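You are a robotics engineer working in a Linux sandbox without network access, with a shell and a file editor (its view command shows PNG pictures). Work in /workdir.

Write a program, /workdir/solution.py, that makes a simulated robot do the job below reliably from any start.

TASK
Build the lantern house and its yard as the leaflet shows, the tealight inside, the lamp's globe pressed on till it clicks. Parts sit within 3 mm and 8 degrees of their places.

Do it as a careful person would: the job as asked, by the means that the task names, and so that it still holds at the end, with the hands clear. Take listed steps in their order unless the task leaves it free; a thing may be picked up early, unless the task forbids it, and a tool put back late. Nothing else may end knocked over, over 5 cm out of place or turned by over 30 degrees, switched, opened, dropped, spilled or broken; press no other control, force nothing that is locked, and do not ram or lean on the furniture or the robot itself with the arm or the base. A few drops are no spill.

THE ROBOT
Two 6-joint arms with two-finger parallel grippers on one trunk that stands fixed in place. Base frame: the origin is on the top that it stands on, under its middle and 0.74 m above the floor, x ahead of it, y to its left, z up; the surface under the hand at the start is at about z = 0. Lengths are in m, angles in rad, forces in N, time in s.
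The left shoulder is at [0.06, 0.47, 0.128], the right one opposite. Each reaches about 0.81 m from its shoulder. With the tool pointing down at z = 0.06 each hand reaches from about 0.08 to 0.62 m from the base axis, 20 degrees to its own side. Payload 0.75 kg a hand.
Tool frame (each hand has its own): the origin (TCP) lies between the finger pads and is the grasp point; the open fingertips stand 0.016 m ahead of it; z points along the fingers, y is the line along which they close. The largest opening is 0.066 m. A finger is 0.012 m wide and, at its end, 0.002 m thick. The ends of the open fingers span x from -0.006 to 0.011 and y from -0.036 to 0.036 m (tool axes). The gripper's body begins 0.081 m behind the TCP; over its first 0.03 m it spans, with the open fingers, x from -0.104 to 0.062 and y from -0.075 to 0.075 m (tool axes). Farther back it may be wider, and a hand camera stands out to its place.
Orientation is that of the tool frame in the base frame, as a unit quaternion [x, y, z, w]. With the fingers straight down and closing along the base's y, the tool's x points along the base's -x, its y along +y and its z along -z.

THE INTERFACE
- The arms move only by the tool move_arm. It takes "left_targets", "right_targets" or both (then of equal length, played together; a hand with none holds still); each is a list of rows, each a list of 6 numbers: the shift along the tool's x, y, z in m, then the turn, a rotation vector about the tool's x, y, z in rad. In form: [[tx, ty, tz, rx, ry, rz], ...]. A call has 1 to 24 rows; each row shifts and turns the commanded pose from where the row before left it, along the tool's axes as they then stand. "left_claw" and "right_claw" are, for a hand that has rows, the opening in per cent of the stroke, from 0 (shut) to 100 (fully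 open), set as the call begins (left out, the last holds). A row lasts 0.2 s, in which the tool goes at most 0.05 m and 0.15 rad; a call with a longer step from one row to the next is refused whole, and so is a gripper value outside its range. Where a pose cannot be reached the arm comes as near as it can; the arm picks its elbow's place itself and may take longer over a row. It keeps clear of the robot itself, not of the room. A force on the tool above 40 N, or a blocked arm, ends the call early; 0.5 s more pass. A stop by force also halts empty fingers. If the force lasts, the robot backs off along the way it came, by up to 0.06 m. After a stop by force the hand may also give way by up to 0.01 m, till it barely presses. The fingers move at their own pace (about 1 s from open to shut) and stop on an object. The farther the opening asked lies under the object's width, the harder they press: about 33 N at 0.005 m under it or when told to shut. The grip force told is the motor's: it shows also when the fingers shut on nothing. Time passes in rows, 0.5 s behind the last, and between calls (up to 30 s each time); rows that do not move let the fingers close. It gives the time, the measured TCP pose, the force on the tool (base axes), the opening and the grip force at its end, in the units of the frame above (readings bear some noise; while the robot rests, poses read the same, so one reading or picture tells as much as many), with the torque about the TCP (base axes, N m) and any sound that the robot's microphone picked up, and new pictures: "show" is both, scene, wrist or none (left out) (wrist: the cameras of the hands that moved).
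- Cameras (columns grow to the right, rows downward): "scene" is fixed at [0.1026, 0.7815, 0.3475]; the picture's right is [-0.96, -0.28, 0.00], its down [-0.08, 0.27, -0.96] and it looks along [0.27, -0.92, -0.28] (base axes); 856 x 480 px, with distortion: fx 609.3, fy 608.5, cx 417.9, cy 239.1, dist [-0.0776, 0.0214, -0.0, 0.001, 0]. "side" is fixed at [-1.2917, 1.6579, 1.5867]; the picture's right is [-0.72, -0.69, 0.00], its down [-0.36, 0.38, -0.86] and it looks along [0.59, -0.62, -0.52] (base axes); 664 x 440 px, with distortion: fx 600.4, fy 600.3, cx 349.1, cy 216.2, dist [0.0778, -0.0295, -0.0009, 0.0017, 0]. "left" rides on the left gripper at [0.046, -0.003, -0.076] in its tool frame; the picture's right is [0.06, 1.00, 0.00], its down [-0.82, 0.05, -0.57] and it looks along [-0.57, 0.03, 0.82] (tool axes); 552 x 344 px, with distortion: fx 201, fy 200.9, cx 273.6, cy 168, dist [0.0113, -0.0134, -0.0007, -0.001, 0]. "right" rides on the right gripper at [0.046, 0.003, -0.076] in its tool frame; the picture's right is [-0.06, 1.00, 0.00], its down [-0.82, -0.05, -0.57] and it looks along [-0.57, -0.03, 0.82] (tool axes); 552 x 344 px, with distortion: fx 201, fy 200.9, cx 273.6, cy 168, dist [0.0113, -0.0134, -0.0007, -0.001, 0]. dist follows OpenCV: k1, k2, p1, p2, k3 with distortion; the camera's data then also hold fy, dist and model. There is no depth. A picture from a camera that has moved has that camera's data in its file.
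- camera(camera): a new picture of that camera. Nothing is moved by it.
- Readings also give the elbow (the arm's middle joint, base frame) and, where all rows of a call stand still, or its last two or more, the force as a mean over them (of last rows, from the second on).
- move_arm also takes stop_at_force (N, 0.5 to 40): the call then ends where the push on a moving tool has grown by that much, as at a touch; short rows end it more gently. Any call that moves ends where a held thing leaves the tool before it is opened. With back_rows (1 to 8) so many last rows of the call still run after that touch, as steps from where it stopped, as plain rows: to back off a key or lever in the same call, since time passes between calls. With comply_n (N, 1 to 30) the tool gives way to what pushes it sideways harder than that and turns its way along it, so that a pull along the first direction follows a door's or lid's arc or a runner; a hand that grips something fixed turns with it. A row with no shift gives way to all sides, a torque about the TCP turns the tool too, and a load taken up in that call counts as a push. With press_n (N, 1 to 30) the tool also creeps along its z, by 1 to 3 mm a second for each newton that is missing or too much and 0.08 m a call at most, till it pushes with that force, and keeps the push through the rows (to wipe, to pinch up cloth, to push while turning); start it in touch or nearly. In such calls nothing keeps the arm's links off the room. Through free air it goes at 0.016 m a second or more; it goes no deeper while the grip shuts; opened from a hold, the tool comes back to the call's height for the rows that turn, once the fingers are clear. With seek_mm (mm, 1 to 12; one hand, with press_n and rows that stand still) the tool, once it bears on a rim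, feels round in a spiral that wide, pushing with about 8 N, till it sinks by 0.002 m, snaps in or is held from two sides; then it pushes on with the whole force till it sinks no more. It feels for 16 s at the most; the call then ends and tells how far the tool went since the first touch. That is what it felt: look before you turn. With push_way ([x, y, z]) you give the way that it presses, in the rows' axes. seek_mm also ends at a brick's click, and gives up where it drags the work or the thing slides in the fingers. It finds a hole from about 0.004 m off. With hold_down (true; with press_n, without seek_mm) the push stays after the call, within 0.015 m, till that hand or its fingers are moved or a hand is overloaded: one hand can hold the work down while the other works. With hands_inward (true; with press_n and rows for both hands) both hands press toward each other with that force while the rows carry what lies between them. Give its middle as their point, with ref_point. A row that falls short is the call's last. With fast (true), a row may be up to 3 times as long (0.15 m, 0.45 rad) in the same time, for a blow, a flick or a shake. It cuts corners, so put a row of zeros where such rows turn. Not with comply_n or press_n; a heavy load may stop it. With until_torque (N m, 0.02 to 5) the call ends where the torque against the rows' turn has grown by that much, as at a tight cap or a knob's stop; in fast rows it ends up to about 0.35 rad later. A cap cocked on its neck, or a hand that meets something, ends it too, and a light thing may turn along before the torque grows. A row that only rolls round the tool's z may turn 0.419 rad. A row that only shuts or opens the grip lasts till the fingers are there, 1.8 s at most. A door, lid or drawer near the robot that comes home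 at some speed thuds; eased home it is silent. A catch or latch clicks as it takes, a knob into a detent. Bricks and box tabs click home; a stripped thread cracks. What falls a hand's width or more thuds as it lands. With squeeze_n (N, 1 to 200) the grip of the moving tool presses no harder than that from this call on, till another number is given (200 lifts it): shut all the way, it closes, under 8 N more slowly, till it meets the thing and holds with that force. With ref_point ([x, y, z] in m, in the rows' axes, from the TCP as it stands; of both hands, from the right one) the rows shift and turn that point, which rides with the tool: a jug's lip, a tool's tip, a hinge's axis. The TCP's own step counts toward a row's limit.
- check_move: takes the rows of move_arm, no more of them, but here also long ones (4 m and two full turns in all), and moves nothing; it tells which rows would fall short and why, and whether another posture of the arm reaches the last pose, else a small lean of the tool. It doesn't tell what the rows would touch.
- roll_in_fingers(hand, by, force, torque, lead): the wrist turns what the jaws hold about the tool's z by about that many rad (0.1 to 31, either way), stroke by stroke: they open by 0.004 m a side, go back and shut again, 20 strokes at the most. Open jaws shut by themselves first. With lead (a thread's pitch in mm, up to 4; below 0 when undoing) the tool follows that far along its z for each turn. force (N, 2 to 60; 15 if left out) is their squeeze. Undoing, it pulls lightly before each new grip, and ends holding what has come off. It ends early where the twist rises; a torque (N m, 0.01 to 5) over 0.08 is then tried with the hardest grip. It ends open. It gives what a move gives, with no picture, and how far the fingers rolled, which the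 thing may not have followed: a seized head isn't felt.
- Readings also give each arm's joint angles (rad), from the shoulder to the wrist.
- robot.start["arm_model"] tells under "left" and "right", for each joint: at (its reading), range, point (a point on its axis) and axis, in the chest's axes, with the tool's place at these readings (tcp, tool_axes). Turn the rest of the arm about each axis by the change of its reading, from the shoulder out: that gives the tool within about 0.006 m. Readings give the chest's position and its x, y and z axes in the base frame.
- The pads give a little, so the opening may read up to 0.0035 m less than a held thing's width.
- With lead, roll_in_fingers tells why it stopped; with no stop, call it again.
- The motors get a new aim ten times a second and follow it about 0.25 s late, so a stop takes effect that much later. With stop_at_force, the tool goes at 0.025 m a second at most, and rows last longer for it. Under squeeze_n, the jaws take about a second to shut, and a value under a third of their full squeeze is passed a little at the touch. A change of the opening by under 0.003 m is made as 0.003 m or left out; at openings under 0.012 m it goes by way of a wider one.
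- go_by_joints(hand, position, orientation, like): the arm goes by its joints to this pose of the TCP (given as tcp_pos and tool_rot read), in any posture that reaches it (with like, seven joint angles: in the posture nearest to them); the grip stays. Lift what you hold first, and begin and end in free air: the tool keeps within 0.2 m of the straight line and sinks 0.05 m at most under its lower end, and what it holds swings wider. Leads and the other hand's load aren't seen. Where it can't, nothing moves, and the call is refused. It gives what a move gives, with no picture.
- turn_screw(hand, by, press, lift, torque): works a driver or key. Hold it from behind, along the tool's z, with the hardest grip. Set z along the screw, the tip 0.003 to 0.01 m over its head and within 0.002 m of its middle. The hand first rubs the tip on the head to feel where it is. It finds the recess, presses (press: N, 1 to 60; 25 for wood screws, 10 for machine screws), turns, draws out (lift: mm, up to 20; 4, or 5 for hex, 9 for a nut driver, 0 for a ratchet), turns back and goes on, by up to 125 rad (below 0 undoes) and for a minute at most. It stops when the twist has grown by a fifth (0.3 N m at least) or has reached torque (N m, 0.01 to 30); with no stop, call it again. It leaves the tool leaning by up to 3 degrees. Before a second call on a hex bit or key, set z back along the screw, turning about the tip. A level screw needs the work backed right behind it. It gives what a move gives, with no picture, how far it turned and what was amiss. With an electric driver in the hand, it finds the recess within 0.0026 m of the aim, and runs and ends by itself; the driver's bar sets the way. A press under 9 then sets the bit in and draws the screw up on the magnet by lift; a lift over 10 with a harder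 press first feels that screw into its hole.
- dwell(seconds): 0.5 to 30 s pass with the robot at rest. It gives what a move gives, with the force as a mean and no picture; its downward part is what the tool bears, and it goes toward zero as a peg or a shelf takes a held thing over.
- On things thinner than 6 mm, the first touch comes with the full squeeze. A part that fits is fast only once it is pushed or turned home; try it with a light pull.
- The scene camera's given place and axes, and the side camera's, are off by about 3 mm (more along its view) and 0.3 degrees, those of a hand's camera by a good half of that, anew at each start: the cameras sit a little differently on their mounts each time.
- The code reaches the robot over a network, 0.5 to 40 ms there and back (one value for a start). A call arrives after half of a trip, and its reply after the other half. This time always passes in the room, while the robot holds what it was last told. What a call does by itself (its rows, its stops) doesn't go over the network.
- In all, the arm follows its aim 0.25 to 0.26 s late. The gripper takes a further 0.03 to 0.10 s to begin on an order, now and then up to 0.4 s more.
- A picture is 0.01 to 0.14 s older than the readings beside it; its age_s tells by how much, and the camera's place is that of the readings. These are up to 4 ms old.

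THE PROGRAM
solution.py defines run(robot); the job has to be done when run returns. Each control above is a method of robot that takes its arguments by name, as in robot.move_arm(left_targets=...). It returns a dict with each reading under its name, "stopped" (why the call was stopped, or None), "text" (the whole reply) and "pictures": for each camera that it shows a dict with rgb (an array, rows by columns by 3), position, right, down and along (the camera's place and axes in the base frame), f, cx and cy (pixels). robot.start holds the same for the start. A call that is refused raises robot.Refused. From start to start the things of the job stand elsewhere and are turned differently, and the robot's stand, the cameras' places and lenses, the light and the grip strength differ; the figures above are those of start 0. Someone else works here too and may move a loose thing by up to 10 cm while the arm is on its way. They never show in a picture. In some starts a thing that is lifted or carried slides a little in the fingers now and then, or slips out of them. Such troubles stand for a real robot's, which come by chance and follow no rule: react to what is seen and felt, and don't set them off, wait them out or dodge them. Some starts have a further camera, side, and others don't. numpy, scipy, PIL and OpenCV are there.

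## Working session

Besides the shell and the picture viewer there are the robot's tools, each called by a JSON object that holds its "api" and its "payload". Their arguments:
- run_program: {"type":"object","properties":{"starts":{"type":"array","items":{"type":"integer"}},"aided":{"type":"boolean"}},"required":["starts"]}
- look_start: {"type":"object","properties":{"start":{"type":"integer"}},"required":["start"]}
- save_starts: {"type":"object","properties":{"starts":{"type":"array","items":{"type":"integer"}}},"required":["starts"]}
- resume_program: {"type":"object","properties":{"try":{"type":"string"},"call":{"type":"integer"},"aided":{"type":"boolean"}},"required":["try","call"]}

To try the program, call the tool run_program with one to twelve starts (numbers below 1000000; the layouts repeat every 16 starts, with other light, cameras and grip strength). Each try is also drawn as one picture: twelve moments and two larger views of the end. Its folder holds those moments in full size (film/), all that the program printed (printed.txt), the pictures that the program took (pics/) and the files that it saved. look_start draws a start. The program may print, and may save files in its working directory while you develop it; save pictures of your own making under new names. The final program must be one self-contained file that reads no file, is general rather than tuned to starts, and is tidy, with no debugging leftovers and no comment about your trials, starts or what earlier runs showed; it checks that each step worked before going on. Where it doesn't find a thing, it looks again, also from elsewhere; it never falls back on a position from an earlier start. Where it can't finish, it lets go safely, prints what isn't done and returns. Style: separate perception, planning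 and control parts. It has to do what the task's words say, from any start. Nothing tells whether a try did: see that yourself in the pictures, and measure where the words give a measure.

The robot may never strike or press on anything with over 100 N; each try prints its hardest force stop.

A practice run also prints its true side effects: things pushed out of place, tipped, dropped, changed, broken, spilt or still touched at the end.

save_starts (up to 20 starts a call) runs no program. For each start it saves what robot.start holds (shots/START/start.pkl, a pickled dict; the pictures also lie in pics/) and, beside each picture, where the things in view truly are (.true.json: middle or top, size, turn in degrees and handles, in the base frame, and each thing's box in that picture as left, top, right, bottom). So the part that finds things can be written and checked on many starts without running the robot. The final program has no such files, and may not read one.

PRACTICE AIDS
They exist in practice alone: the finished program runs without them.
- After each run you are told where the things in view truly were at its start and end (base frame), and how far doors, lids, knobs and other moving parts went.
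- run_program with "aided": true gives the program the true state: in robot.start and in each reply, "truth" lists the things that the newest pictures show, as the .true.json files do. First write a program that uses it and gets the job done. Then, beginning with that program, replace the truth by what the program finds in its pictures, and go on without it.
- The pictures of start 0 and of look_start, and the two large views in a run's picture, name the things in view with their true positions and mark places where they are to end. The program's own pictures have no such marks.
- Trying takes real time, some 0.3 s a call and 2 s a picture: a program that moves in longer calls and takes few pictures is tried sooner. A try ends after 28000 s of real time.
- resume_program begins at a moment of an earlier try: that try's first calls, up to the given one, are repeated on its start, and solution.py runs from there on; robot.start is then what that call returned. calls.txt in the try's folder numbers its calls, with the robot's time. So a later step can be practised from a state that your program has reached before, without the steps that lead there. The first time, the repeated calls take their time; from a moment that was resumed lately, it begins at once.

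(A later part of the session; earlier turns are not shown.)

```bash
cd /workdir; cat dev/p1_geometry.py dev/p5_world.py
```

```text
from itertools import islice, product

import numpy as np
import cv2
from scipy.spatial import ConvexHull, cKDTree
from scipy.spatial.transform import Rotation
from devlog import note, keep, extra, vec, Logged, checkpoint, restore  #dbg

# =====================================================================================
# Geometry: poses are 4 x 4 matrices, lengths are millimetres
# =====================================================================================

X, Y, Z = np.eye(3)


def unit(v):
    v = np.asarray(v, float)
    return v / np.maximum(np.linalg.norm(v, axis=-1, keepdims=True), 1e-12)


def pose(position=(0, 0, 0), rotation=None):
    out = np.eye(4)
    out[:3, 3] = position
    if rotation is not None:
        out[:3, :3] = rotation
    return out


def shift(x=0.0, y=0.0, z=0.0):
    return pose((x, y, z))


def turn(axis, degrees):
    return pose(rotation=cv2.Rodrigues(unit(axis) * np.radians(degrees))[0])


def inverse(a):
    return pose(-a[:3, :3].T @ a[:3, 3], a[:3, :3].T)


def apply(a, points):
    return np.asarray(points, float) @ a[:3, :3].T + a[:3, 3]


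def placed_points(poses, points):
    """The points as each of many poses carries them."""
    poses = poses.astype(np.float32)
    return points.astype(np.float32) @ np.swapaxes(poses[..., :3, :3], -1, -2) + poses[..., None, :3, 3]


def from_vector(v):
    """Pose from a shift and a rotation vector."""
    return pose(v[:3], cv2.Rodrigues(np.array(v[3:], float))[0])


def to_vector(a):
    return np.r_[a[:3, 3], Rotation.from_matrix(a[:3, :3]).as_rotvec()]


def angle_between(a, b):
    return float(np.degrees(np.arctan2(np.linalg.norm(np.cross(a, b)), np.dot(a, b))))


def skew(v):
    return np.array([[0, -v[2], v[1]], [v[2], 0, -v[0]], [-v[1], v[0], 0.0]])


def adjoint(a):
    """Carries a small (shift, turn) given in the frame a into the frame that a is given in."""
    r = a[:3, :3]
    return np.block([[r, skew(a[:3, 3]) @ r], [np.zeros((3, 3)), r]])


# =====================================================================================
# Shapes: solids of flat faces, with points along their edges for finding them in pictures
# =====================================================================================

COLOURS = {
    "unknown": (130, 120, 110), "table": (167, 143, 102), "mat": (88, 100, 98), "edge": (46, 34, 25),
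    "snow": (204, 206, 204), "post": (160, 160, 157), "groove": (68, 68, 66), "path": (137, 131, 121),
    "wood": (156, 139, 110), "shade": (90, 82, 65), "rim": (80, 73, 57), "hole": (45, 39, 30),
    "brass": (160, 130, 58), "red": (98, 33, 33), "frame": (145, 143, 138), "door": (28, 50, 30),
    "fir": (30, 56, 39), "fence": (112, 101, 81), "burnt": (47, 37, 32), "iron": (36, 37, 38),
    "globe": (196, 180, 120), "socket": (72, 56, 20), "brick": (100, 52, 39), "peg": (125, 100, 65),
    "flame": (168, 128, 60), "wax": (135, 133, 124), "cup": (204, 206, 204), "hand": (31, 31, 30), "arm": (31, 31, 30),
}
MATERIAL = {name: i for i, name in enumerate(COLOURS)}
PALETTE = np.array(list(COLOURS.values()), float)


class Solid:
    """Convex four-sided faces, and edges given by their ends and the normals of the faces beside them."""

    def __init__(self, quads, normals, materials, edges):
        self.quads = np.array(quads, float)
        self.normals = np.array(normals, float)
        self.materials = np.array([MATERIAL[m] for m in materials])
        self.edges = np.array(edges, float).reshape(-1, 4, 3)

    def moved(self, by):
        self.quads = apply(by, self.quads)
        self.normals = self.normals @ by[:3, :3].T
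        self.edges = np.concatenate([apply(by, self.edges[:, :2]), self.edges[:, 2:] @ by[:3, :3].T], axis=1)
        return self


def trapezoids(loops):
    """Cuts the area inside closed outlines into trapezoids."""
    sides = [(a, b) if a[1] < b[1] else (b, a) for loop in loops for a, b in zip(loop, np.roll(loop, -1, 0))]
    levels = np.unique(np.round(np.concatenate(loops)[:, 1], 6))
    out = []
    for low, high in zip(levels, levels[1:]):
        cuts = sorted((np.interp([low, high], (a[1], b[1]), (a[0], b[0])) for a, b in sides
                       if a[1] < (low + high) / 2 < b[1]), key=sum)
        out += [[(p[0], low), (q[0], low), (q[1], high), (p[1], high)] for p, q in zip(cuts[::2], cuts[1::2])]
    return np.array(out)


def prism(outline, low, high, face, side=None, holes=()):
    """An outline in the xy plane drawn out along z."""
    loops = [np.array(loop, float) for loop in (outline, *holes)]
    quads, normals, materials, edges = [], [], [], []
    for z, normal in ((low, -Z), (high, Z)):
        for piece in trapezoids(loops):
            quads.append(np.c_[piece, [z] * 4])
            normals.append(normal)
            materials.append(face)
    for k, loop in enumerate(loops):
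        following = np.roll(loop, -1, 0)
        way = np.sign(np.sum(loop[:, 0] * following[:, 1] - loop[:, 1] * following[:, 0])) * (-1 if k else 1)
        outward = unit(np.cross(np.c_[following - loop, np.zeros(len(loop))], Z)) * way
        for a, b, n, before in zip(loop, following, outward, np.roll(outward, 1, 0)):
            corners = [(*a, low), (*b, low), (*b, high), (*a, high)]
            quads.append(corners)
            normals.append(n)
            materials.append(side or face)
            edges += [(corners[0], corners[1], n, -Z), (corners[3], corners[2], n, Z),
                      (corners[0], corners[3], n, before)]
    return Solid(quads, normals, materials, edges)


def patch(outline, z, material):
    """A flat mark that faces up."""
    loop = np.array(outline, float)
    pieces = trapezoids([loop])
    edges = [((*a, z), (*b, z), Z, Z) for a, b in zip(loop, np.roll(loop, -1, 0))]
    quads = [np.c_[piece, [z + 0.02] * 4] for piece in pieces]
    return Solid(quads, [Z] * len(quads), [material] * len(quads), edges)


def lathe(profile, materials, facets=24):
    """A profile of (radius, z), listed upward along the outside, turned about z."""
    profile = np.array(profile, float)
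    materials = [materials] * len(profile) if isinstance(materials, str) else materials
    around = np.arange(facets + 1) * 2 * np.pi / facets
    grow = 2 / (1 + np.cos(np.pi / facets))
    rings = np.array([np.c_[grow * r * np.cos(around), grow * r * np.sin(around), [z] * len(around)]
                      for r, z in profile])
    slope = unit(np.diff(profile, axis=0))
    middle = around[:-1] + np.pi / facets
    outward = np.array([np.c_[dz * np.cos(middle), dz * np.sin(middle), [-dr] * facets] for dr, dz in slope])
    quads, normals, names, edges = [], [], [], []
    for i in range(len(slope)):
        for j in range(facets):
            quads.append((rings[i, j], rings[i, j + 1], rings[i + 1, j + 1], rings[i + 1, j]))
            normals.append(outward[i, j])
            names.append(materials[i])
            if abs(slope[i, 1]) > 0.05:
                edges.append((rings[i, j], rings[i + 1, j], outward[i, j], outward[i, j - 1]))
            if profile[i, 0] > 0:
                edges.append((rings[i, j], rings[i, j + 1], outward[i, j], outward[max(i - 1, 0), j]))
    return Solid(quads, normals, names, edges)


def loft(low, high, material):
    """A convex solid between two outlines in space with as many corners, four at the ends."""
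    low, high = np.array(low, float), np.array(high, float)
    quads = np.array([low, high, *[(low[i - 1], low[i], high[i], high[i - 1]) for i in range(4)]])
    normals = unit(np.cross(quads[:, 2] - quads[:, 0], quads[:, 3] - quads[:, 1]))
    normals *= np.sign(np.einsum("ij,ij->i", normals, quads.mean(1) - quads.mean((0, 1))))[:, None]
    edges = []
    for i in range(4):
        side = normals[2 + i]
        edges += [(low[i - 1], low[i], side, normals[0]), (high[i - 1], high[i], side, normals[1]),
                  (low[i], high[i], side, normals[2 + (i + 1) % 4])]
    return Solid(quads, normals, [material] * 6, edges)


def rectangle(x, y, length, width):
    return [(x + a * length / 2, y + b * width / 2) for a, b in ((-1, -1), (1, -1), (1, 1), (-1, 1))]


def arc(x, y, radius, start=0.0, end=360.0, steps=16):
    a = np.radians(np.linspace(start, end, steps + 1))[:steps + (abs(end - start) < 360)]
    return list(zip(x + radius * np.cos(a), y + radius * np.sin(a)))


def block(x, y, length, width, low, high, face, side=None):
    return prism(rectangle(x, y, length, width), low, high, face, side)


def mirrored(half):
    return [*half, *[(-x, z) for x, z in reversed(half) if x > 0]]


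UPRIGHT = turn(X, 90)


def board(outline, thickness, face, side=None, holes=()):
    """An upright flat part: its outline lies in the xz plane."""
    return prism(outline, -thickness / 2, thickness / 2, face, side, holes).moved(UPRIGHT)


class Shape:
    """Solids that move as one."""

    def __init__(self, solids, spacing=1.5):
        self.solids = solids
        self.boxes = np.array([(s.quads.min((0, 1)) - 0.1, s.quads.max((0, 1)) + 0.1) for s in solids])
        self.edges = np.concatenate([s.edges for s in solids])
        lengths = np.linalg.norm(self.edges[:, 1] - self.edges[:, 0], axis=1)
        counts = np.where(lengths > 1e-6, np.maximum(1, np.round(lengths / spacing)), 0).astype(int)
        self.edge_of = np.repeat(np.arange(len(counts)), counts)
        self.share = np.concatenate([(np.arange(n) + 0.5) / n for n in counts if n])
        start, end, self.normal_a, self.normal_b = self.edges[self.edge_of].transpose(1, 0, 2)
        self.points = start + self.share[:, None] * (end - start)
        self.tangents = unit(end - start)
        self.steps = (lengths / np.maximum(counts, 1))[self.edge_of]
        self.rank = np.arange(len(self.points)) * 0.618034 % 1

    def cast(self, origin, rays):
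        """How far each ray runs till it meets the shape, and the material and normal there."""
        depth = np.full(len(rays), np.inf)
        material = np.zeros(len(rays), int)
        normal = np.zeros((len(rays), 3))
        with np.errstate(divide="ignore", invalid="ignore"):
            slowness = 1 / rays
            whole = np.array([self.boxes[:, 0].min(0), self.boxes[:, 1].max(0)])
            near = np.flatnonzero(self._crosses(whole - origin, slowness))
            for solid, box in zip(self.solids, self.boxes) if len(near) else ():
                chosen = near[self._crosses(box - origin, slowness[near])]
                if not len(chosen):
                    continue
                corners = solid.quads - origin
                height = np.einsum("ij,ij->i", corners[:, 0], solid.normals)
                facing = np.flatnonzero(height < 0)
                if not len(facing):
                    continue
                walls = np.cross(corners[facing], corners[facing][:, (1, 2, 3, 0)]).transpose(1, 2, 0)
                sides = rays[chosen] @ walls
                inside = (sides.min(0) >= -1e-7) | (sides.max(0) <= 1e-7)
                reach = height[facing] / (rays[chosen] @ solid.normals[facing].T)
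                reach = np.where(inside & (reach > 0), reach, np.inf)
                first = reach.argmin(1)
                reach = reach[np.arange(len(chosen)), first]
                nearer = reach < depth[chosen]
                hit, face = chosen[nearer], facing[first[nearer]]
                depth[hit], material[hit], normal[hit] = reach[nearer], solid.materials[face], solid.normals[face]
        return depth, material, normal

    @staticmethod
    def _crosses(box, slowness):
        a, b = box[0] * slowness, box[1] * slowness
        return np.maximum(a, b).min(1) > np.maximum(np.minimum(a, b).max(1), 0)
from p4_kinematics import *
#--
# =====================================================================================
# Perception: what is known about the hands and the parts
# =====================================================================================

SIDES = ("left", "right")
EYE = np.eye(4)
PLATE_PLAY = spread_of((0.6, 0.6, 0.1), (0.04, 0.04, 0.25))


class Kind:
    """A kind of part: its shape, which stands on its origin, and the turns that leave it looking the same."""

    def __init__(self, solids, turns=2):
        self.shape, self.flat, self.round = Shape(solids, 1.0), turns == 2, turns > 2
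        self.turns = np.array([turn(Z, 360 * k / turns) for k in range(turns)])
        self.box = np.array([self.shape.boxes[:, 0].min(0) + 0.1, self.shape.boxes[:, 1].max(0) - 0.1])
        self.middle, self.radius = self.box.mean(0), np.linalg.norm(self.box[1] - self.box[0]) / 2
        points, self.foot = self.shape.points, self.box[0] * Z
        self.points = points[np.unique(np.round(points / 4), axis=0, return_index=True)[1]]
        corners = np.concatenate([solid.quads.reshape(-1, 3) for solid in solids])
        corners = corners[np.unique(np.round(corners, 1), axis=0, return_index=True)[1]]
        self.rim = np.concatenate([corners[ConvexHull(corners).vertices], self.points[::1 + len(self.points) // 150]])
        self.top = 1e3 - min(self.shape.cast(np.array([x, 0, 1e3]), -Z[None] + 1e-9)[0][0] for x in (0, 4.2))
        self.skin = None

    def nearest(self, place, like):
        """Of the poses that look the same as this one, that which is nearest to another."""
        r = (inverse(place) @ like)[:3, :3]
        angle = np.degrees(np.arctan2(r[1, 0] - r[0, 1], r[0, 0] + r[1, 1]))
        step = 360 / len(self.turns)
        return place @ turn(Z, angle if self.round else step * np.round(angle / step))


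ROUND = 24
TEALIGHT = Kind(tealight_solids(), ROUND)
DOOR_WALL = Kind(wall_solids(73, ()))
BACK_WALL = Kind(wall_solids(73, (-14, 14)))
SHORT_WALL = Kind(wall_solids(57, (0,)))
TABBED_FIR = Kind(tabbed_fir_solids())
POINTED_FIR = Kind(pointed_fir_solids())
FENCE = Kind(fence_solids())
LAMP = Kind(lamp_solids(), ROUND)
GLOBE = Kind(globe_solids(), ROUND)
ROOF = Kind(roof_solids(), 1)
CHIMNEY = Kind(chimney_solids(), ROUND)


class Part:
    """One part: where the leaflet wants it, on which other part it sits, and where it is, if that is known."""

    def __init__(self, name, kind, wanted, place=None, seat=None, after=()):
        self.name, self.kind, self.wanted, self.place, self.seat = name, kind, wanted, place, seat
        self.after = [*after, seat] if seat else after
        self.hand, self.in_hand, self.width = None, None, None
        self.last_seen, self.doubted_at = None, None
        self.measured, self.placed = place is not None, False

    @property
    def pose(self):
        return self.hand.tool @ self.in_hand if self.hand else self.place

    @property
    def middle(self):
        return self.last_seen if self.pose is None else apply(self.pose, self.kind.middle)

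    @property
    def goal(self):
        """Its place on the part that bears it, as that one really stands."""
        if not (self.seat and self.seat.placed):
            return self.wanted
        return self.seat.kind.nearest(self.seat.place, self.seat.wanted) @ inverse(self.seat.wanted) @ self.wanted

    def offset(self):
        """Its shift and turn from its goal."""
        return to_vector(inverse(self.kind.nearest(self.goal, self.pose)) @ self.pose)

    def beyond(self, place):
        """How far its foot is from where this pose has it."""
        return apply(self.pose, self.kind.foot) - apply(place, self.kind.foot)

    def error(self):
        """How many millimetres it is beside and above its place in the leaflet, and how many degrees off."""
        off = to_vector(inverse(self.wanted) @ self.kind.nearest(self.pose, self.wanted))
        return np.array([np.hypot(*off[:2]), abs(off[2]), np.degrees(np.linalg.norm(off[3:]))])

    def lose(self, guess=None):
        self.last_seen = self.middle
        self.hand, self.place, self.measured, self.placed = None, guess, False, False


def leaflet():
    """The parts in the order in which they go in, with their places in the kit's holders."""
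    def at(x, y, z, yaw=90):
        return shift(x, y, z) @ turn(Z, yaw)

    sunk = PLATE_TOP - SLOT_DEPTH
    tealight = Part("tealight", TEALIGHT, at(HOUSE_X, 0, PLATE_TOP))
    walls = [Part(f"wall {i + 1}", kind, at(HOUSE_X + x, y, PLATE_TOP, yaw), at(-158 + 68 * i, 320, MAT_TOP), after=[tealight])
             for i, (kind, x, y, yaw) in enumerate(((DOOR_WALL, -32, 0, 90), (BACK_WALL, 32, 0, 90),
                                                    (SHORT_WALL, 0, -40, 0), (SHORT_WALL, 0, 40, 0)))]
    tabbed = [Part(f"tabbed fir half {i + 1}", TABBED_FIR, at(x, y, sunk - 1), at(-88 + 68 * i, -215, MAT_TOP))
              for i, (x, y) in enumerate(FIR_SLOTS)]
    pointed = [Part(f"pointed fir half {i + 1}", POINTED_FIR, at(x, y, PLATE_TOP, 0), at(-88 + 68 * i, -320, MAT_TOP), tabbed[i])
               for i, (x, y) in enumerate(FIR_SLOTS)]
    fences = [Part(f"fence {i + 1}", FENCE, at(x, y, sunk, yaw), at(-22 - 68 * i, 210, HOLDER_TOP - SLOT_DEPTH))
              for i, (x, y, yaw) in enumerate(FENCE_SLOTS)]
    lamp = Part("lamp post", LAMP, at(*LAMP_HOLE, sunk), at(-168, -260, HOLDER_TOP - SLOT_DEPTH))
    globe = Part("globe", GLOBE, lamp.wanted @ shift(z=74.7 + GLOBE_FLAT), seat=lamp)
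    roof = Part("roof", ROOF, at(HOUSE_X, 0, PLATE_TOP + WALL_HEIGHT - 7, -90), after=walls)
    chimney = Part("chimney", CHIMNEY, roof.wanted @ shift(34, 0, 53.2), seat=roof)
    return [tealight, *walls, *tabbed, *pointed, *fences, lamp, globe, roof, chimney]


def opposite(side):
    return SIDES[side == "left"]


def read_pose(reply, side):
    return pose(np.array(reply[side + "_tcp_pos"]) * 1000, Rotation.from_quat(reply[side + "_tool_rot"]).as_matrix())


def finger_scene(prefix, tool, opening):
    return {f"{prefix} {name} {side}": (shapes[side], tool @ shift(y=side * opening / 2))
            for name, shapes in (("finger", FINGERS), ("knuckle", KNUCKLES)) for side in (1, -1)}


def link_pose(start, end, across):
    along = unit(end - start)
    return pose(start, np.c_[np.cross(across, along), across, along])


class Hand:
    """What is known about one arm."""

    def __init__(self, start, side, base):
        self.side, self.chain = side, Chain(start, side)
        self.read(start)
        picture = Picture(start["pictures"][side])
        told = inverse(picture.told) @ self.reading
        fit = Fit([(picture, finger_scene("own", told, self.opening), told)], ["own finger 1", "own finger -1"],
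                  spread_of(2, 0.2), blind=("arm",)).search().refine()
        self.calibration = Calibration(self.chain, base, inverse(told @ fit.motion))
        self.seen_at, self.residue = self.q, EYE

    def read(self, reply):
        self.reading = read_pose(reply, self.side)
        self.q = self.chain.solve(self.reading, 0)
        self.opening = reply[self.side + "_grip_width"] * 1000
        self.force = np.array(reply[self.side + "_wrist_force"], float)

    def holds(self, part):
        return self.opening > 0.5 * part.width

    def correction(self):
        """What the last picture showed beyond the calibration; it holds near that posture."""
        return from_vector(to_vector(self.residue) * np.exp(-np.sum((self.q - self.seen_at) ** 2) / 0.3))

    @property
    def tool(self):
        return self.calibration.tool(self.q) @ self.correction()

    def solve(self, tool):
        return self.calibration.solve(tool @ inverse(self.correction()))

    def scene(self):
        _, points, axes = self.calibration.links(self.q)
        tool = self.tool
        return {**finger_scene(self.side, tool, self.opening), self.side + " hand": (HAND_BODY, tool),
                self.side + " base": (ARM_BASE, pose(points[1])),
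                self.side + " upper arm": (LINK, link_pose(points[1], points[2], axes[1])),
                self.side + " forearm": (LINK, link_pose(points[2], points[4], axes[1]))}


class View:
    """A picture, and the pose of the kit's frame in its camera's."""

    def __init__(self, picture, frame, scene):
        self.picture, self.frame, self.others = picture, frame, scene

    def scene(self, **changes):
        return {name: (shape, self.frame @ place) for name, (shape, place) in {**self.others, **changes}.items()}

    @property
    def eye(self):
        return inverse(self.frame)[:3, 3]

    def shows(self, points, reach):
        """Which of these points lie in the picture, within reach and behind nothing that is known."""
        seen = apply(self.frame, points)
        shown = self.picture.holds(seen, 12) & (np.linalg.norm(seen, axis=1) < reach)
        shown[shown] = cast(self.scene(), seen[shown, :2] / seen[shown, 2:])[0] > seen[shown, 2]
        return shown


class World:
    """The kit, the parts and the hands, in the kit's frame."""

    def __init__(self, start):
        self.parts = leaflet()
        self.hands, self.trunk = {}, None
        picture = Picture(start["pictures"]["scene"])
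        self.scene_frame = inverse(picture.told) @ shift(400)
        for tries, blurs, spread in ((6000, (6, 4, 2.5, 1.5), spread_of((60, 60, 3), (0.4, 0.4, 4))),
                                     (1500, (3, 1.5, 1), spread_of(6, 0.7))):
            view = View(picture, self.scene_frame, self.scene())
            fit = Fit([(picture, view.scene(), view.frame)], list(view.others), spread).search(tries, blurs).refine()
            self.scene_frame = view.frame @ fit.motion
        self.match = fit.match
        base = inverse(self.scene_frame) @ inverse(picture.told)
        self.trunk = shift(*base[:2, 3]) @ turn(Z, np.degrees(np.arctan2(base[1, 0], base[0, 0])))
        self.hands = {side: Hand(start, side, self.trunk) for side in SIDES}

    def read(self, reply):
        for hand in self.hands.values():
            hand.read(reply)

    def part(self, name):
        return next(part for part in self.parts if part.name == name)

    def scene(self):
        scene = {name: (shape, EYE) for name, shape in FIXTURES.items()}
        scene.update({part.name: (part.kind.shape, part.pose) for part in self.parts if part.pose is not None})
        for hand in self.hands.values():
            scene.update(hand.scene())
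        if self.hands:
            scene["trunk"] = (TRUNK, self.trunk)
        return scene

    def view(self, camera, data):
        """Takes in a picture. A hand's camera finds its own pose from the kit, which calibrates that arm."""
        picture = Picture(data)
        if camera not in self.hands:
            view = View(picture, self.scene_frame, self.scene())
            fit = Fit([(picture, view.scene(), view.frame)], list(FIXTURES), spread_of(1, 0.1)).refine((3, 2))
            view.frame = self.scene_frame = view.frame @ fit.motion
            return view
        hand = self.hands[camera]
        expected, spread = hand.calibration.expect(hand.q)
        view = View(picture, inverse(expected), self.scene())
        carried = [name for name in view.others if name.startswith(camera)]
        carried += [part.name for part in self.parts if part.hand is hand]
        blur = picture.f * np.sqrt(np.trace(spread[3:, 3:]) + np.trace(spread[:3, :3]) / 200 ** 2)
        fit = Fit([(picture, view.scene(), EYE)], list(FIXTURES), 4 * spread)
        if blur > 1.2:
            rough = Fit(fit.views, [name for name in view.others if name not in carried], 2 * spread)
            fit.motion = rough.search(*((4000, (6, 4, 2.5, 1.5, 1)) if blur > 6 else (600, (2.5, 1.5, 1)))).motion
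        fit.refine((5, 3, 2) if blur > 1.2 else (3, 2))
        hand.seen_at, hand.residue = hand.q, EYE
        view.match, view.count, view.moved = fit.match, fit.count, to_vector(fit.motion)  #dbg
        if fit.match > 0.45 and fit.count > 40:
            found = expected @ inverse(fit.motion)
            hand.calibration.learn(hand.q, found, fit.spread)
            # The plate has some play between its cleats, and it is the plate that the parts have to meet.
            play = Fit([(picture, fit.scene(fit.views[0]), inverse(found))], ["plate"], PLATE_PLAY).refine((2.5, 2))
            view.moved = np.r_[to_vector(play.motion)[:2], play.count, 0, 0, to_vector(play.motion)[5]]  #dbg
            found = inverse(play.motion) @ found
            hand.residue = inverse(hand.calibration.tool(hand.q)) @ found @ inverse(hand.calibration.mount)
        view.frame, view.others = inverse(hand.tool @ hand.calibration.mount), self.scene()
        return view


def fit_part(views, part, place, spread, pivot=None, search=False):
    """Fits a part's pose to some views. The spread is in the part's own axes, about the pivot."""
    centre = place @ pose(part.kind.middle if pivot is None else pivot)
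    seen = [(view.picture, view.scene(**{part.name: (part.kind.shape, place)}), view.frame @ centre) for view in views]
    near, wide, far = (Fit(seen, [part.name], spread, gap=2.0) for _ in range(3))
    fits = [wide.refine((4, 2.5, 2))]
    if search and wide.match < 0.85:
        fits += [near.refine((2, 2)), far.search().refine((3, 2))]
    fit = max(fits, key=Fit.support)
    fit.pose = centre @ fit.motion @ inverse(centre) @ place
    note('fit', part.name, 'm', fit.match, 'n', fit.count, vec(to_vector(fit.motion)), 'sd', vec(np.sqrt(np.diag(fit.spread))))  #dbg
    return fit
```

```bash
cd /workdir; cat dev/p7_planning.py dev/p8_grips.py
```

```text
from p6_finding import *
#--
# =====================================================================================
# Planning: free room, routes and viewpoints
# =====================================================================================

CELL = 2.0
MAP_ORIGIN, MAP_SIZE = np.array([-560.0, -660.0]), (420, 660)
MARGINS = (26.0, 18.0, 12.0, 8.0, 5.0, 3.0, 1.0, 0.0)
ELBOW_REACH_Y = 525.0


class Trouble(Exception):
    """A step that did not work out."""


def heights_of(shape, place):
    """The cells of the map that a shape covers, and its height over each."""
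    corners = apply(place, np.concatenate([solid.quads.reshape(-1, 3) for solid in shape.solids]))
    low, high = (np.clip((edge[:2] - MAP_ORIGIN) / CELL + pad, 0, MAP_SIZE).astype(int)
                 for edge, pad in ((corners.min(0), 0), (corners.max(0), 2)))
    cells = np.s_[low[0]:high[0], low[1]:high[1]]
    grid = np.mgrid[cells].transpose(1, 2, 0) * CELL + MAP_ORIGIN
    above = np.array([*corners.mean(0)[:2], 1e5])
    rays = (np.c_[grid.reshape(-1, 2), np.zeros(grid[..., 0].size)] - above) / above[2]
    depth = shape.cast(apply(inverse(place), above), rays @ place[:3, :3])[0]
    return cells, np.maximum(above[2] - depth, 0).reshape(grid.shape[:2])


def surface_points(corners, spacing):
    """Points on the surface of a solid given by the four corners of each of its two ends."""
    a = np.array(corners, float)[:, (0, 1, 3, 2)].reshape(2, 2, 2, 3)
    steps = [np.linspace(0, 1, 2 + int(np.linalg.norm(np.diff(a, axis=k), axis=-1).mean() / spacing)) for k in range(3)]
    grid = np.stack(np.meshgrid(*steps), -1).reshape(-1, 3)
    u, v, w = (np.c_[1 - t, t] for t in grid[((grid == 0) | (grid == 1)).any(1)].T)
    return np.einsum("ni,nj,nk,ijkx->nx", u, v, w, a)


def block_points(x, y, length, width, low, high, spacing):
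    return surface_points([[(*p, z) for p in rectangle(x, y, length, width)] for z in (low, high)], spacing)


FINGER_POINTS = np.concatenate([surface_points([finger_section(FINGERTIP), finger_section(-8)], 4),
                                surface_points([finger_section(-8), finger_section(-43)], 7),
                                block_points(0, 16.5, 52, 23, -73, -43, 11)])
BODY_POINTS = np.concatenate([block_points(*size, 16) for size in HAND_BLOCKS])
FINGER_BALLS = np.array([(3, 1, 11, 7), (2, 3, 1, 10), (1, 7, -13, 15), (0, 12, -32, 23), (0, 16, -57, 29)], float)
BODY_BALLS = np.array([(0, -55, -85, 31), (0, -19, -85, 33), (0, 19, -85, 33), (0, 55, -85, 31), (46, 0, -91, 24),
                       (-82, 0, -109, 36), (-40, 0, -114, 26), (0, 0, -122, 38), (0, 0, -162, 38)], float)


def finger_points(opening):
    finger = FINGER_POINTS + (0, opening / 2, 0)
    return np.concatenate([finger, finger * (1, -1, 1)])


def hand_balls(opening):
    finger = FINGER_BALLS + (0, opening / 2, 0, 0)
    return np.concatenate([finger, finger * (1, -1, 1, 1), BODY_BALLS])


def gap_between(a, b):
    """The least gap between two sets of balls, (..., n, 4) and (..., m, 4)."""
    apart = a[..., :, None, :3] - b[..., None, :, :3]
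    return (np.sqrt(np.einsum("...i,...i", apart, apart)) - a[..., :, None, 3] - b[..., None, :, 3]).min((-2, -1))


def chunks(items, size):
    return [items[first:first + size] for first in range(0, len(items), size)]


def with_radius(points, radius):
    return np.concatenate([points, np.broadcast_to(radius, points.shape[:-1])[..., None]], -1)


class Room:
    """The heights of all that stands on the table, grown by several margins and at least up to a floor."""

    def __init__(self, heights, floor):
        self.heights, heights = heights, np.maximum(heights, floor)
        self.grown = [cv2.dilate(heights, np.ones((2 * int(np.ceil(m / CELL)) + 1,) * 2, np.uint8)).ravel() + m
                      for m in MARGINS]

    @staticmethod
    def cells(points):
        i, j = (np.clip((points[..., k] - MAP_ORIGIN[k]) / CELL + 0.5, 0, MAP_SIZE[k] - 1).astype(np.int32) for k in (0, 1))
        return i * MAP_SIZE[1] + j

    def heights_at(self, points):
        return self.heights.ravel()[self.cells(points)]

    def clearance(self, points):
        """The widest margin that all points of each set, (sets, n, 3), keep."""
        cells, z = self.cells(points).ravel(), points[..., 2].ravel()
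        out, within = np.full(len(points), MARGINS[0]), np.arange(len(z))
        for grown, less in zip(self.grown, (*MARGINS[1:], -1)):
            within = within[z[within] < grown[cells[within]]]
            out[within // points.shape[1]] = less
        return out


class Mover:
    """One arm as the planner sees it: its opening and load, and the room and the other arm to keep clear of."""

    def __init__(self, hand, room, opening, load=None, other=None):
        self.hand, self.room, self.other = hand, room, other
        self.points, self.balls = np.concatenate([finger_points(opening), BODY_POINTS]), hand_balls(opening)
        if load is not None:
            kind, in_hand = load
            self.points = np.concatenate([self.points, apply(in_hand, kind.points)])
            self.balls = np.concatenate([[(*apply(in_hand, kind.middle), kind.radius)], self.balls])

    def bodies(self, q):
        """The tool's poses, and balls that cover the hand and the arm."""
        tool, joints, _ = self.hand.calibration.links(q)
        share = np.linspace(0, 1, 7)[:, None]
        shoulder, elbow, wrist = (joints[..., k, None, :] for k in (1, 2, 4))
        links = np.concatenate([with_radius(shoulder + share * (elbow - shoulder), np.r_[75, [48] * 6]),
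                                with_radius(elbow + share[1:] * (wrist - elbow), 36)], -2)
        return tool, with_radius(placed_points(tool, self.balls[:, :3]), self.balls[:, 3]), links

    def ease(self, q):
        """How far, in radians, each posture is from the joints' ends and the arm's singular postures."""
        chain = self.hand.chain
        room = np.minimum(q - chain.limits[:, 0], chain.limits[:, 1] - q).min(-1) - 0.08
        room = np.minimum(room, np.minimum(q[..., 2] - chain.straight - 0.3, q[..., 4] - 0.25))
        elbow = self.hand.calibration.links(q)[1][..., 2, :]
        return np.minimum(room, np.minimum((ELBOW_REACH_Y - np.abs(elbow[..., 1])) / 100, q[..., 1] + 0.55))

    def clearance(self, q):
        """The least gap to anything, for an array of postures."""
        tool, hand, links = self.bodies(q)
        gap = self.room.clearance(placed_points(tool, self.points))
        gap = np.minimum(gap, self.room.clearance(links[:, 8:, :3] - (0, 0, 36)))
        gap = np.minimum(gap, gap_between(hand[:, :-2], links[:, :-2]) + 10)
        return gap if self.other is None else np.minimum(gap, self.apart(q))

    def apart(self, q):
        """The gap to the other arm, less a margin."""
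        return gap_between(np.concatenate(self.bodies(q)[1:], -2), self.other) - 10

    def in_sight(self, eyes, target, free=12.0):
        """From which of these places a point is hidden neither by the room nor by the other arm."""
        line = target + np.linspace(0, 1, 80)[:, None] ** 1.5 * (eyes[:, None] - target)
        hidden = line[..., 2] < self.room.heights_at(line)
        if self.other is not None:
            balls = self.other[np.linalg.norm(self.other[:, :3] - target, axis=1) > self.other[:, 3]]
            hidden |= (np.linalg.norm(line[:, :, None] - balls[:, :3], axis=3) < 0.8 * balls[:, 3]).any(2)
        return ~(hidden & (np.linalg.norm(line - target, axis=2) > free)).any(1)

    def travel(self, a, b):
        """About how many millimetres the hand goes between postures."""
        return np.linalg.norm((b - a) * (450, 450, 350, 170, 200, 110), axis=-1)

    def backed_off(self, tool, way, least=15):
        """The tool's pose as far back along a way as it takes to be clear, and can be reached."""
        tools = np.array([pose(-back * way) @ tool for back in range(least, least + 100, 5)])
        q = self.hand.solve(tools)
        reached = np.logical_and.accumulate((self.ease(q) > 0) | (np.arange(len(q)) == 0))
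        return tools[np.minimum(self.clearance(q[reached]), 12).argmax()]

    def route(self, start, goal, rng):
        """Postures that lead from one to the other, in straight lines of the joints, or None."""
        ends = np.array([start, goal])
        end_gaps, end_ease = self.clearance(ends), min(0, self.ease(ends).min())
        known = {}

        def free(i, j):
            if (i, j) not in known:
                line = np.linspace(nodes[i], nodes[j], 2 + int(self.travel(nodes[i], nodes[j]) / 14))
                away = np.maximum(self.travel(line[:, None], ends) - 15 - 5 * np.clip(end_gaps, 3, 12), 0)
                needed = np.minimum((end_gaps - 0.1 + 0.12 * away).min(1), 17.9)
                known[i, j] = self.ease(line).min() >= end_ease - 0.05 and (self.clearance(line) >= needed).all()
            return known[i, j]

        nodes = ends
        if end_gaps[1] < 0 or self.ease(goal) < -0.13:
            return None
        if free(0, 1):
            return [goal]
        between = start + rng.choice([0, 0.5, 1], (600, 1)) * (goal - start)
        tools = self.hand.calibration.tool(between + rng.normal(size=(600, 6)) * rng.uniform(0, 0.3, (600, 1)))
        tools[:, :3, 3] += rng.normal(size=(600, 3)) * (25, 25, 0) + rng.uniform(20, 150, (600, 1)) * Z
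        tools[:, :3, 3] += rng.uniform(0, 0.3, (600, 1)) * (self.bodies(start)[2][0, :3] - tools[:, :3, 3]) * (1, 1, 0)
        lifted = [end - (0, angle, 0, 0, 0, 0) for end in ends for angle in (0.06, 0.1, 0.15, 0.22, 0.3)]
        vias = np.concatenate([lifted, self.hand.calibration.solve(tools)])
        vias = vias[self.ease(vias) > 0]
        nodes = np.concatenate([ends, vias[self.clearance(vias) >= 18][:120]])
        out, home = self.travel(start, nodes), self.travel(nodes, goal)
        lengths = (out[:, None] + self.travel(nodes[:, None], nodes) + home + 60 * (1 - np.eye(len(nodes))))[2:, 2:]
        for k in np.argsort(lengths, axis=None)[:4000]:
            i, j = np.add(np.unravel_index(k, lengths.shape), 2)
            if free(0, i) and free(j, 1) and (i == j or free(i, j)):
                return [*nodes[[i] if i == j else [i, j]], goal]
            if len(known) > 500:
                break
        return None


class Planner:
    def __init__(self, world):
        self.world, self.rng = world, np.random.default_rng(0)
        x, y = np.mgrid[:MAP_SIZE[0], :MAP_SIZE[1]] * CELL + MAP_ORIGIN[:, None, None]
        easel = np.where((x > 124) & (np.abs(y) < 430), np.minimum(6 + 1.7 * (x - 124), 340), 0)
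        cloths = np.where((y > 408) & (x > -170) | (y < -408) & (x > np.maximum(-165, -112 + 0.6 * (y + 408))), 70, 0)
        self.ground = np.maximum(easel, cloths).astype(np.float32)
        bases = [(ARM_BASE, world.trunk @ pose(hand.chain.shoulder)) for hand in world.hands.values()]
        for shape, place in [(shape, EYE) for shape in FIXTURES.values()] + bases + [(TRUNK, world.trunk)]:
            cells, heights = heights_of(shape, place)
            self.ground[cells] = np.maximum(self.ground[cells], heights)
        self.covers, self.rooms = {}, {}

    def room(self, without=()):
        """The room as it stands, but for what is held and the given parts."""
        parts = [part for part in self.world.parts if part.place is not None and not part.hand and part not in without]
        floor = 80 if any(part.kind is ROOF and part.pose is None for part in self.world.parts) else 0
        keys = (*((part.name, part.place.round(1).tobytes()) for part in parts), floor)
        if keys not in self.rooms:
            heights = self.ground.copy()
            for part, key in zip(parts, keys):
                if key not in self.covers:
                    self.covers[key] = heights_of(part.kind.shape, part.place)
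                cells, cover = self.covers[key]
                heights[cells] = np.maximum(heights[cells], cover)
            self.rooms = {**dict(list(self.rooms.items())[-3:]), keys: Room(heights, floor)}
        return self.rooms[keys]

    def mover(self, side, opening=None, without=(), alone=False):
        """An arm with what it holds now."""
        hand = self.world.hands[side]
        load = next(((part.kind, part.in_hand) for part in self.world.parts if part.hand is hand), None)
        mover = Mover(hand, self.room(without), hand.opening if opening is None else opening, load)
        if not alone:
            other = self.mover(opposite(side), without=without, alone=True)
            mover.other = np.concatenate(other.bodies(other.hand.q)[1:])
        return mover

    def viewpoints(self, mover, targets, cost, nearest=110.0, count=12000):
        """Postures, best first, from which a hand's camera sees some points beyond its fingers.

        cost(ways, distances) rates the directions from the points to the camera.
        """
        rng, calibration, targets = self.rng, mover.hand.calibration, np.reshape(targets, (-1, 3))
        ways = unit(rng.normal(size=(count, 3)))
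        ways[:, 2] = np.abs(ways[:, 2])
        distance = nearest + 300 * rng.random(count) ** 2
        spot = unit(np.c_[rng.uniform(-0.4, 0.4, count), rng.uniform(-0.52, -0.33, count), np.ones(count)])
        across = unit(np.cross(ways, rng.normal(size=(count, 3))))
        right = unit(np.cross(Y, spot))
        cameras = np.tile(EYE, (count, 1, 1))
        cameras[:, :3, :3] = (np.stack([across, np.cross(-ways, across), -ways], 2)
                              @ np.stack([right, np.cross(spot, right), spot], 1))
        cameras[:, :3, 3] = targets.mean(0) + ways * distance[:, None]
        q = calibration.solve(cameras @ inverse(calibration.mount))
        index = np.flatnonzero(mover.ease(q) > 0.05)
        index = index[np.argsort(cost(ways[index], distance[index]) + mover.travel(mover.hand.q, q[index]) / 800)]
        for chunk in chunks(index, 150):
            for target in targets:
                chunk = chunk[mover.in_sight(cameras[chunk, :3, 3], target)]
            if len(chunk):
                yield from q[chunk[mover.clearance(q[chunk]) >= 18]]
from p7_planning import *
#--
# =====================================================================================
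# Planning: grips, and the way of a part from hand to hand to its place
# =====================================================================================

PINCH = np.array([3.5, 0.0, 11.5])
HOVER, HANDOVER_COST = 12.0, 5.0


class Grips:
    """The ways to hold a kind of part: the tool's poses in its frame, the widths there, and what each costs.

    A spot is a point between the fingertips, the line along which they close, the width and a cost.
    `rise` is how far the part goes down into its place, `caught` from how far above that its place guides
    it, `shorts` at which heights it may be let go, `lean` by how many degrees it is tipped to get one edge
    in first, and `spare` the least room left beside each open finger. With `deeper`, the fingers had best
    reach so much farther past the spot.
< truncated lines 280-286 >
...in product(spots, {0.0, deeper}):
            ahead = -Z if abs(closing[2]) < 0.9 else Y
            around = pose(point, np.c_[np.cross(closing, ahead), closing, ahead]) @ rolls @ shift(z=depth)
            x, y, z = placed_points(np.linalg.inv(around), kind.points).transpose(2, 0, 1)
            share = (FINGERTIP - z) / 62.4
            beside = (share > 0) & (x > -1.5 - 22.3 * share) & (x < 8.6 + 12.9 * share)
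            fits = ~(beside & (np.abs(y) > width / 2 + 6.17 * share + 0.4)).any(1) & (z.min(1) > -62)
            for variant in kind.turns:
                tools.append(variant @ around[fits])
                widths.append(np.full(fits.sum(), width))
                costs.append(cost + 1.5 * (deeper - depth) + np.maximum(0, -10 - z.min(1))[fits] / 80)
        self.tools, self.widths, self.costs = map(np.concatenate, (tools, widths, costs))

    def opening(self, width):
        return np.minimum(width + 2 * self.spare, FULL_OPENING)

    def holds(self, part):
        """Whether a part is so far into its place that this guides it."""
        off = part.offset()
        return abs(off[2]) < self.caught and np.hypot(*off[:2]) < 4.5 and np.linalg.norm(off[3:]) < np.radians(20)

    def halfway(self, part):
        """Whether a part is well on its way into its place, but not yet guided by it."""
        off = part.offset()
        return self.caught <= off[2] < self.rise - 14 and np.hypot(*off[:2]) < 10

    def entry(self, goal, short, tip=0):
        """The part's poses on its way down to where it is let go. It may tip one way (1) or the other (-1)."""
        path, height = [goal @ shift(z=self.rise + 2.5)], self.rise - 4.0
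        if self.lean and tip:
            side = tip * goal[:3, 0]
            edge = goal[:3, 3] + side * self.kind.box[1, 0]
            tipped = pose(edge) @ turn(np.cross(Z, side), self.lean) @ pose(-edge) @ goal
            path = [pose(out * side + (self.rise + up) * Z) @ tipped for out, up in ((-1.2, 2.5), (-1.2, -3.3), (1, -3.3))]
            path.append(pose(0.6 * side + (self.rise - 5.5) * Z) @ goal)
            height = self.rise - 11.0
        last = short or -1.0
        steps = np.linspace(max(height, last), last, 1 + int(max(0, np.ceil((height - last) / 8))))
        return path + [goal @ shift(z=z) for z in steps]


def face_spots(thickness, *places):
    return [((x, 0, z), Y, thickness, cost) for x, z, cost in places]


def edge_spots(z, width, cost=4):
    """Across a flat part that lies on its face."""
    return [((0, 3, z), X, width, cost)]


def wall_grips(kind):
    half = kind.box[1, 0]
    spots = face_spots(5, (0, 52, 0), (0, 56, 0.3), (8, 52, 0.3), (14, 54, 0.8), (half - 11, 32, 2), (half - 11, 12, 2), (0, 12, 2))
    spots += edge_spots(32, 2 * half) if 2 * half < FULL_OPENING else [((0, 3, 32), Z, WALL_HEIGHT, 6)]
    return Grips(kind, spots, WALL_HEIGHT, 46, (0, 8, 16, 28), lean=7)


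GRIPS = {grips.kind: grips for grips in (
    wall_grips(DOOR_WALL), wall_grips(BACK_WALL), wall_grips(SHORT_WALL),
    Grips(TABBED_FIR, face_spots(4, (0, 39, 0), (0, 28, 0), (8, 49, 0.8), (7, 68, 1.5), (0, 8, 3)) + edge_spots(17, 52), SLOT_DEPTH + 1, 7),
    Grips(POINTED_FIR, face_spots(4, (9, 56, 0.3), (10, 36, 0.3), (0, 62, 0.2), (13, 12, 1.5)) + edge_spots(6, 52), 74, 32, (0, 8, 16, 23)),
    Grips(FENCE, face_spots(4, (0, 30.5, 0), (10.5, 30.5, 1), (0, 7, 3), (17, 15, 3)) + edge_spots(25, 48), SLOT_DEPTH, 6),
    Grips(LAMP, [((0, 0, z), Y, 8.2, cost) for z, cost in ((38, 0), (60, 0.5))] + [((0, 0, 15), Y, 15, 1)], SLOT_DEPTH, 6, spare=6, step=15),
    Grips(TEALIGHT, [((0, 0, z), Y, 37, cost) for z, cost in ((12, 0), (14, 2), (16, 4))], 4.8, 3.6, (0, 2), step=3.75),
    Grips(GLOBE, [((0, 0, 0), Y, 21, 0)], 8.3, 5.5, (3,), spare=5, step=15, deeper=2.3),
    Grips(CHIMNEY, [((0, 0, 13), Y, 16, 0)], 12.8, 8, spare=5, step=15),
    Grips(ROOF, [((x, 0, 45.7), Y, 13, abs(x) / 8) for x in (0, -10, 10)], 7, 3.5),
)}


def raised(poses, height):
    return shift(z=height) @ poses


def descent(tool):
    """The way down that keeps a thing between the open fingers."""
    return unit(tool[2, 1] * tool[:3, 1] - Z)


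def distinct(tools, costs, count):
    """The cheapest of these tool poses that are not much alike."""
    chosen, costs = [], costs.copy()
    while len(chosen) < count and np.isfinite(costs.min()):
        chosen.append(costs.argmin())
        apart = np.linalg.norm((tools - tools[chosen[-1]])[:, :3] * (1, 1, 1, 0.04), axis=(1, 2))
        costs[apart < 0.6] = np.inf
    return chosen


class Transfers:
    """Rates grips by how well the arms can take a part up with them, pass it on and set it in."""

    def __init__(self, world, planner):
        self.world, self.planner, self.settings = world, planner, {}

    def rate(self, side, part, tools, openings, rise, slack=0):
        """What it costs to have the tool at these poses, and above them by the rise; slack allows close shaves."""
        costs = np.full(len(tools), np.inf)
        hand, room = self.world.hands[side], self.planner.room([part])
        for opening in np.unique(openings):
            mover = Mover(hand, room, opening)
            index = np.flatnonzero((openings == opening) & (tools[:, 2, 2] < 0.3))
            _, first, same = np.unique(tools[index].round(2).reshape(-1, 16) + 0.0, axis=0, return_index=True, return_inverse=True)
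            low = tools[index[first]]
            q, above = hand.solve(low), hand.solve(raised(low, rise))
            ease = np.where(np.abs(q - above).max(1) < 0.9, np.minimum(mover.ease(q), mover.ease(above)), -1)
            cost = np.full(len(low), np.inf)
            for chunk in chunks(np.flatnonzero(ease > -0.06 * slack), 300):
                gap = mover.clearance(q[chunk])
                cost[chunk] = np.where(gap > -slack, 0.25 / (ease[chunk] + 0.08) + 3 / np.maximum(gap, 0.5), np.inf)
            costs[index] = (cost + 0.7 * (1 + low[:, 2, 2]))[same.ravel()]
        return costs

    def taking(self, side, part):
        """The cost of taking the part up with each grip."""
        grips = GRIPS[part.kind]
        tools = part.place @ grips.tools
        slant = np.abs(tools[:, 2, 1])
        costs, level = np.full(len(tools), np.inf), slant < 0.35
        costs[level] = self.rate(side, part, raised(tools[level], 1.0), grips.opening(grips.widths[level]), 35)
        return costs + grips.costs + 3 * slant

    def widest_opening(self, side, part, tool, width):
        """The widest opening that the room around a resting part leaves the fingers."""
        openings = GRIPS[part.kind].opening(width + np.array([14, 9, 5, 0]))
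        q = self.world.hands[side].solve(raised(tool, 1.0))[None]
        gaps = [self.planner.mover(side, opening, [part]).clearance(q)[0] for opening in openings]
        return openings[np.minimum(gaps, 5).argmax()]

    def setting(self, side, part, goals, tools, widths, slack=0):
        """The cost of setting the part in with each grip: for each height of letting go and each of these poses."""
        grips = GRIPS[part.kind]
        tools = (goals[:, None] @ tools).reshape(-1, 4, 4)
        openings = np.tile(grips.opening(widths), len(goals))
        costs = [self.rate(side, part, raised(tools, short), openings, grips.rise + HOVER - short, slack) + short / 16
                 for short in grips.shorts]
        return np.reshape(costs, (len(costs), len(goals), -1))

    def entry(self, part, goal, short):
        """The way down into its place that suits the arm which holds a part."""
        mover = Mover(part.hand, self.planner.room([part]), part.hand.opening)

        def merit(path):
            q = part.hand.solve(np.array(path[:4]) @ inverse(part.in_hand))
            return min(mover.ease(q).min() + 0.06, 0.03 * mover.clearance(q).min())

        tipped = max((GRIPS[part.kind].entry(goal, short, tip) for tip in (1, -1)), key=merit)
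        return tipped if merit(tipped) > 0 else GRIPS[part.kind].entry(goal, short)

    def resting(self, part, count=6000):
        """The tool's pose at which a held part rests on a free place, upright if the grip allows."""
        rng, kind, room = self.planner.rng, part.kind, self.planner.room()
        sides = np.r_[np.repeat(UPRIGHTS[:1], 6, 0), UPRIGHTS] if not kind.flat else UPRIGHTS
        poses = np.tile(EYE, (count, 1, 1))
        poses[:, :3, :3] = about(2, rng.uniform(0, 2 * np.pi, count)) @ sides[rng.integers(len(sides), size=count)]
        poses[:, :2, 3] = rng.uniform((-210, -180), (-120, 180), (count, 2))
        poses[:, 2, 3] = MAT_TOP - placed_points(poses, kind.rim)[..., 2].min(1)
        foot = placed_points(poses, kind.rim) * (1, 1, 0)
        free = (room.heights_at(foot).min(1) > MAT_TOP - 1) & (room.clearance(foot + (MAT_TOP + 19) * Z) >= 18)
        tools = poses[free] @ inverse(part.in_hand)
        costs = self.rate(part.hand.side, part, tools, np.full(len(tools), GRIPS[kind].opening(part.width + 4)), 30)
        costs += (poses[free] @ pose(kind.middle))[:, 2, 3] / 10 - 3 * poses[free, 2, 2] * (not kind.flat)
        if not np.isfinite(costs).any():
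            raise Trouble(f"no place to put the {part.name} down")
        return tools[costs.argmin()]

    def worth(self, side, part):
        """The least cost of setting the part in with each of its grips."""
        grips = GRIPS[part.kind]
        if (side, part) not in self.settings:
            self.settings[side, part] = self.setting(side, part, part.goal @ part.kind.turns, grips.tools, grips.widths).min((0, 1))
        return self.settings[side, part]

    def first_grip(self, part):
        """The hand and the grip with which to take a part up, or None."""
        grips, self.settings = GRIPS[part.kind], {}
        taking = {side: self.taking(side, part) for side in SIDES}
        direct = {side: taking[side] + self.worth(side, part) for side in SIDES}
        options = [(costs.min(), side, costs.argmin()) for side, costs in direct.items()]
        for hops in (1, 2):
            for side in SIDES:
                for i in distinct(grips.tools, taking[side], 8):
                    if taking[side][i] + hops * HANDOVER_COST + 3 < min(options)[0]:
                        way = self.next_grip(side, part, grips.tools[i], grips.widths[i], hops)
                        options += [(taking[side][i] + way[0], side, i)] if way else []
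        cost, side, index = min(options)
        note('plan', part.name, side, cost, 'direct', direct[side][index], apply(grips.tools[index], PINCH), grips.tools[index][:3, 2])  #dbg
        return (side, index) if np.isfinite(cost) else None

    def next_grip(self, giver, part, tool, width, hops):
        """The cost, the other hand's grip and the two arms' postures for passing a part on, or None."""
        grips, taker = GRIPS[part.kind], opposite(giver)
        worth = self.worth(taker, part)
        if hops == 2:
            ends = self.worth(giver, part) + grips.costs
            worth = np.full(len(ends), np.inf)
            for k in distinct(grips.tools, ends, 4):
                worth = np.minimum(worth, ends[k] + HANDOVER_COST + self.crowding(grips, grips.tools[k], grips.widths[k]))
        costs = worth + grips.costs + HANDOVER_COST + self.crowding(grips, tool, width, np.isfinite(worth))
        options = []
        for j in distinct(grips.tools, costs, 8):
            if not options or costs[j] + 1 < min(options)[0]:
                ease, postures = self.meetings(giver, inverse(tool) @ grips.tools[j])
                options += [(costs[j] + ease[0], j, postures)] if len(ease) else []
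        return min(options, default=None)

    @staticmethod
    def crowding(grips, tool, width, among=True):
        """The cost of having the other hand at each grip beside this one; endless where they would touch."""
        others = inverse(tool) @ grips.tools
        costs = np.full(len(others), np.inf)
        own_balls, own_fingers = hand_balls(width), cKDTree(finger_points(width))
        for other_width in np.unique(grips.widths):
            index = np.flatnonzero(among & (others[:, 2, 2] < 0.4) & (grips.widths == other_width))
            balls = hand_balls(grips.opening(other_width))
            balls = with_radius(placed_points(others[index], balls[:, :3]), balls[:, 3])
            big = own_balls[:, 3] > 20
            index = index[np.minimum(gap_between(balls[:, big], own_balls), gap_between(balls, own_balls[big])) > 12]
            if len(index):
                fingers = np.concatenate([finger_points(other_width), finger_points(grips.opening(other_width)) - 8 * Z])
                gap = own_fingers.query(placed_points(others[index], fingers[fingers[:, 2] > -16]), distance_upper_bound=20)[0].min(1)
                costs[index] = np.where(gap > 5, 10 / np.clip(gap, 5, 20) + 0.5 * others[index, 2, 2], np.inf)
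        return costs

    def showing(self, part, way):
        """The postures of the holding arm and the other one at which its camera sees a part from this way, or None."""
        mount = self.world.hands[opposite(part.hand.side)].calibration.mount
        aside = Rotation.align_vectors([-way], [(0, -0.42, 1)])[0].as_matrix()
        cameras = [part.in_hand @ turn(way, roll) @ pose(135 * way, aside) for roll in range(0, 360, 45)]
        options = [self.meetings(part.hand.side, camera @ inverse(mount), 3000) for camera in cameras]
        return min(((costs[0], pairs[0]) for costs, pairs in options if len(costs)), key=lambda o: o[0], default=(0, None))[1]

    def meetings(self, giver, relative, count=10000):
        """The costs and pairs of postures, best first, at which the taker's tool has this pose in the giver's."""
        rng = self.planner.rng
        movers = [self.planner.mover(side, alone=True) for side in (giver, opposite(giver))]
        tools = np.tile(EYE, (count, 1, 1))
        tools[:, :3, :3] = Rotation.from_quat(rng.normal(size=(count, 4))).as_matrix()
        tools[:, :3, 3] = rng.uniform((-220, -130, 100), (-110, 130, 240), (count, 3))
        qs = np.array([movers[0].hand.solve(tools), movers[1].hand.solve(tools @ relative)])
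        ease = np.minimum(*(mover.ease(q) for mover, q in zip(movers, qs)))
        ease = np.minimum(ease, movers[0].ease(movers[0].hand.solve(tools @ shift(z=-50))))
        ease = np.minimum(ease, movers[1].ease(movers[1].hand.solve(tools @ relative @ shift(z=-70))))
        qs, cost = qs[:, ease > 0.05], (0.3 / (np.abs(ease) + 0.08) + tools[:, 2, 3] / 200)[ease > 0.05]
        best = np.argsort(cost)[:120]
        if not len(best):
            return [], []
        qs, cost = qs[:, best], cost[best]
        (_, hand, links), (_, other_hand, other_links) = (mover.bodies(q) for mover, q in zip(movers, qs))
        gap = np.minimum(gap_between(links, np.concatenate([other_hand, other_links], 1)), gap_between(hand, other_links))
        clear = (gap > 25) & (np.minimum(*(mover.clearance(q) for mover, q in zip(movers, qs))) >= 26)
        return cost[clear], qs[:, clear].transpose(1, 0, 2)
```

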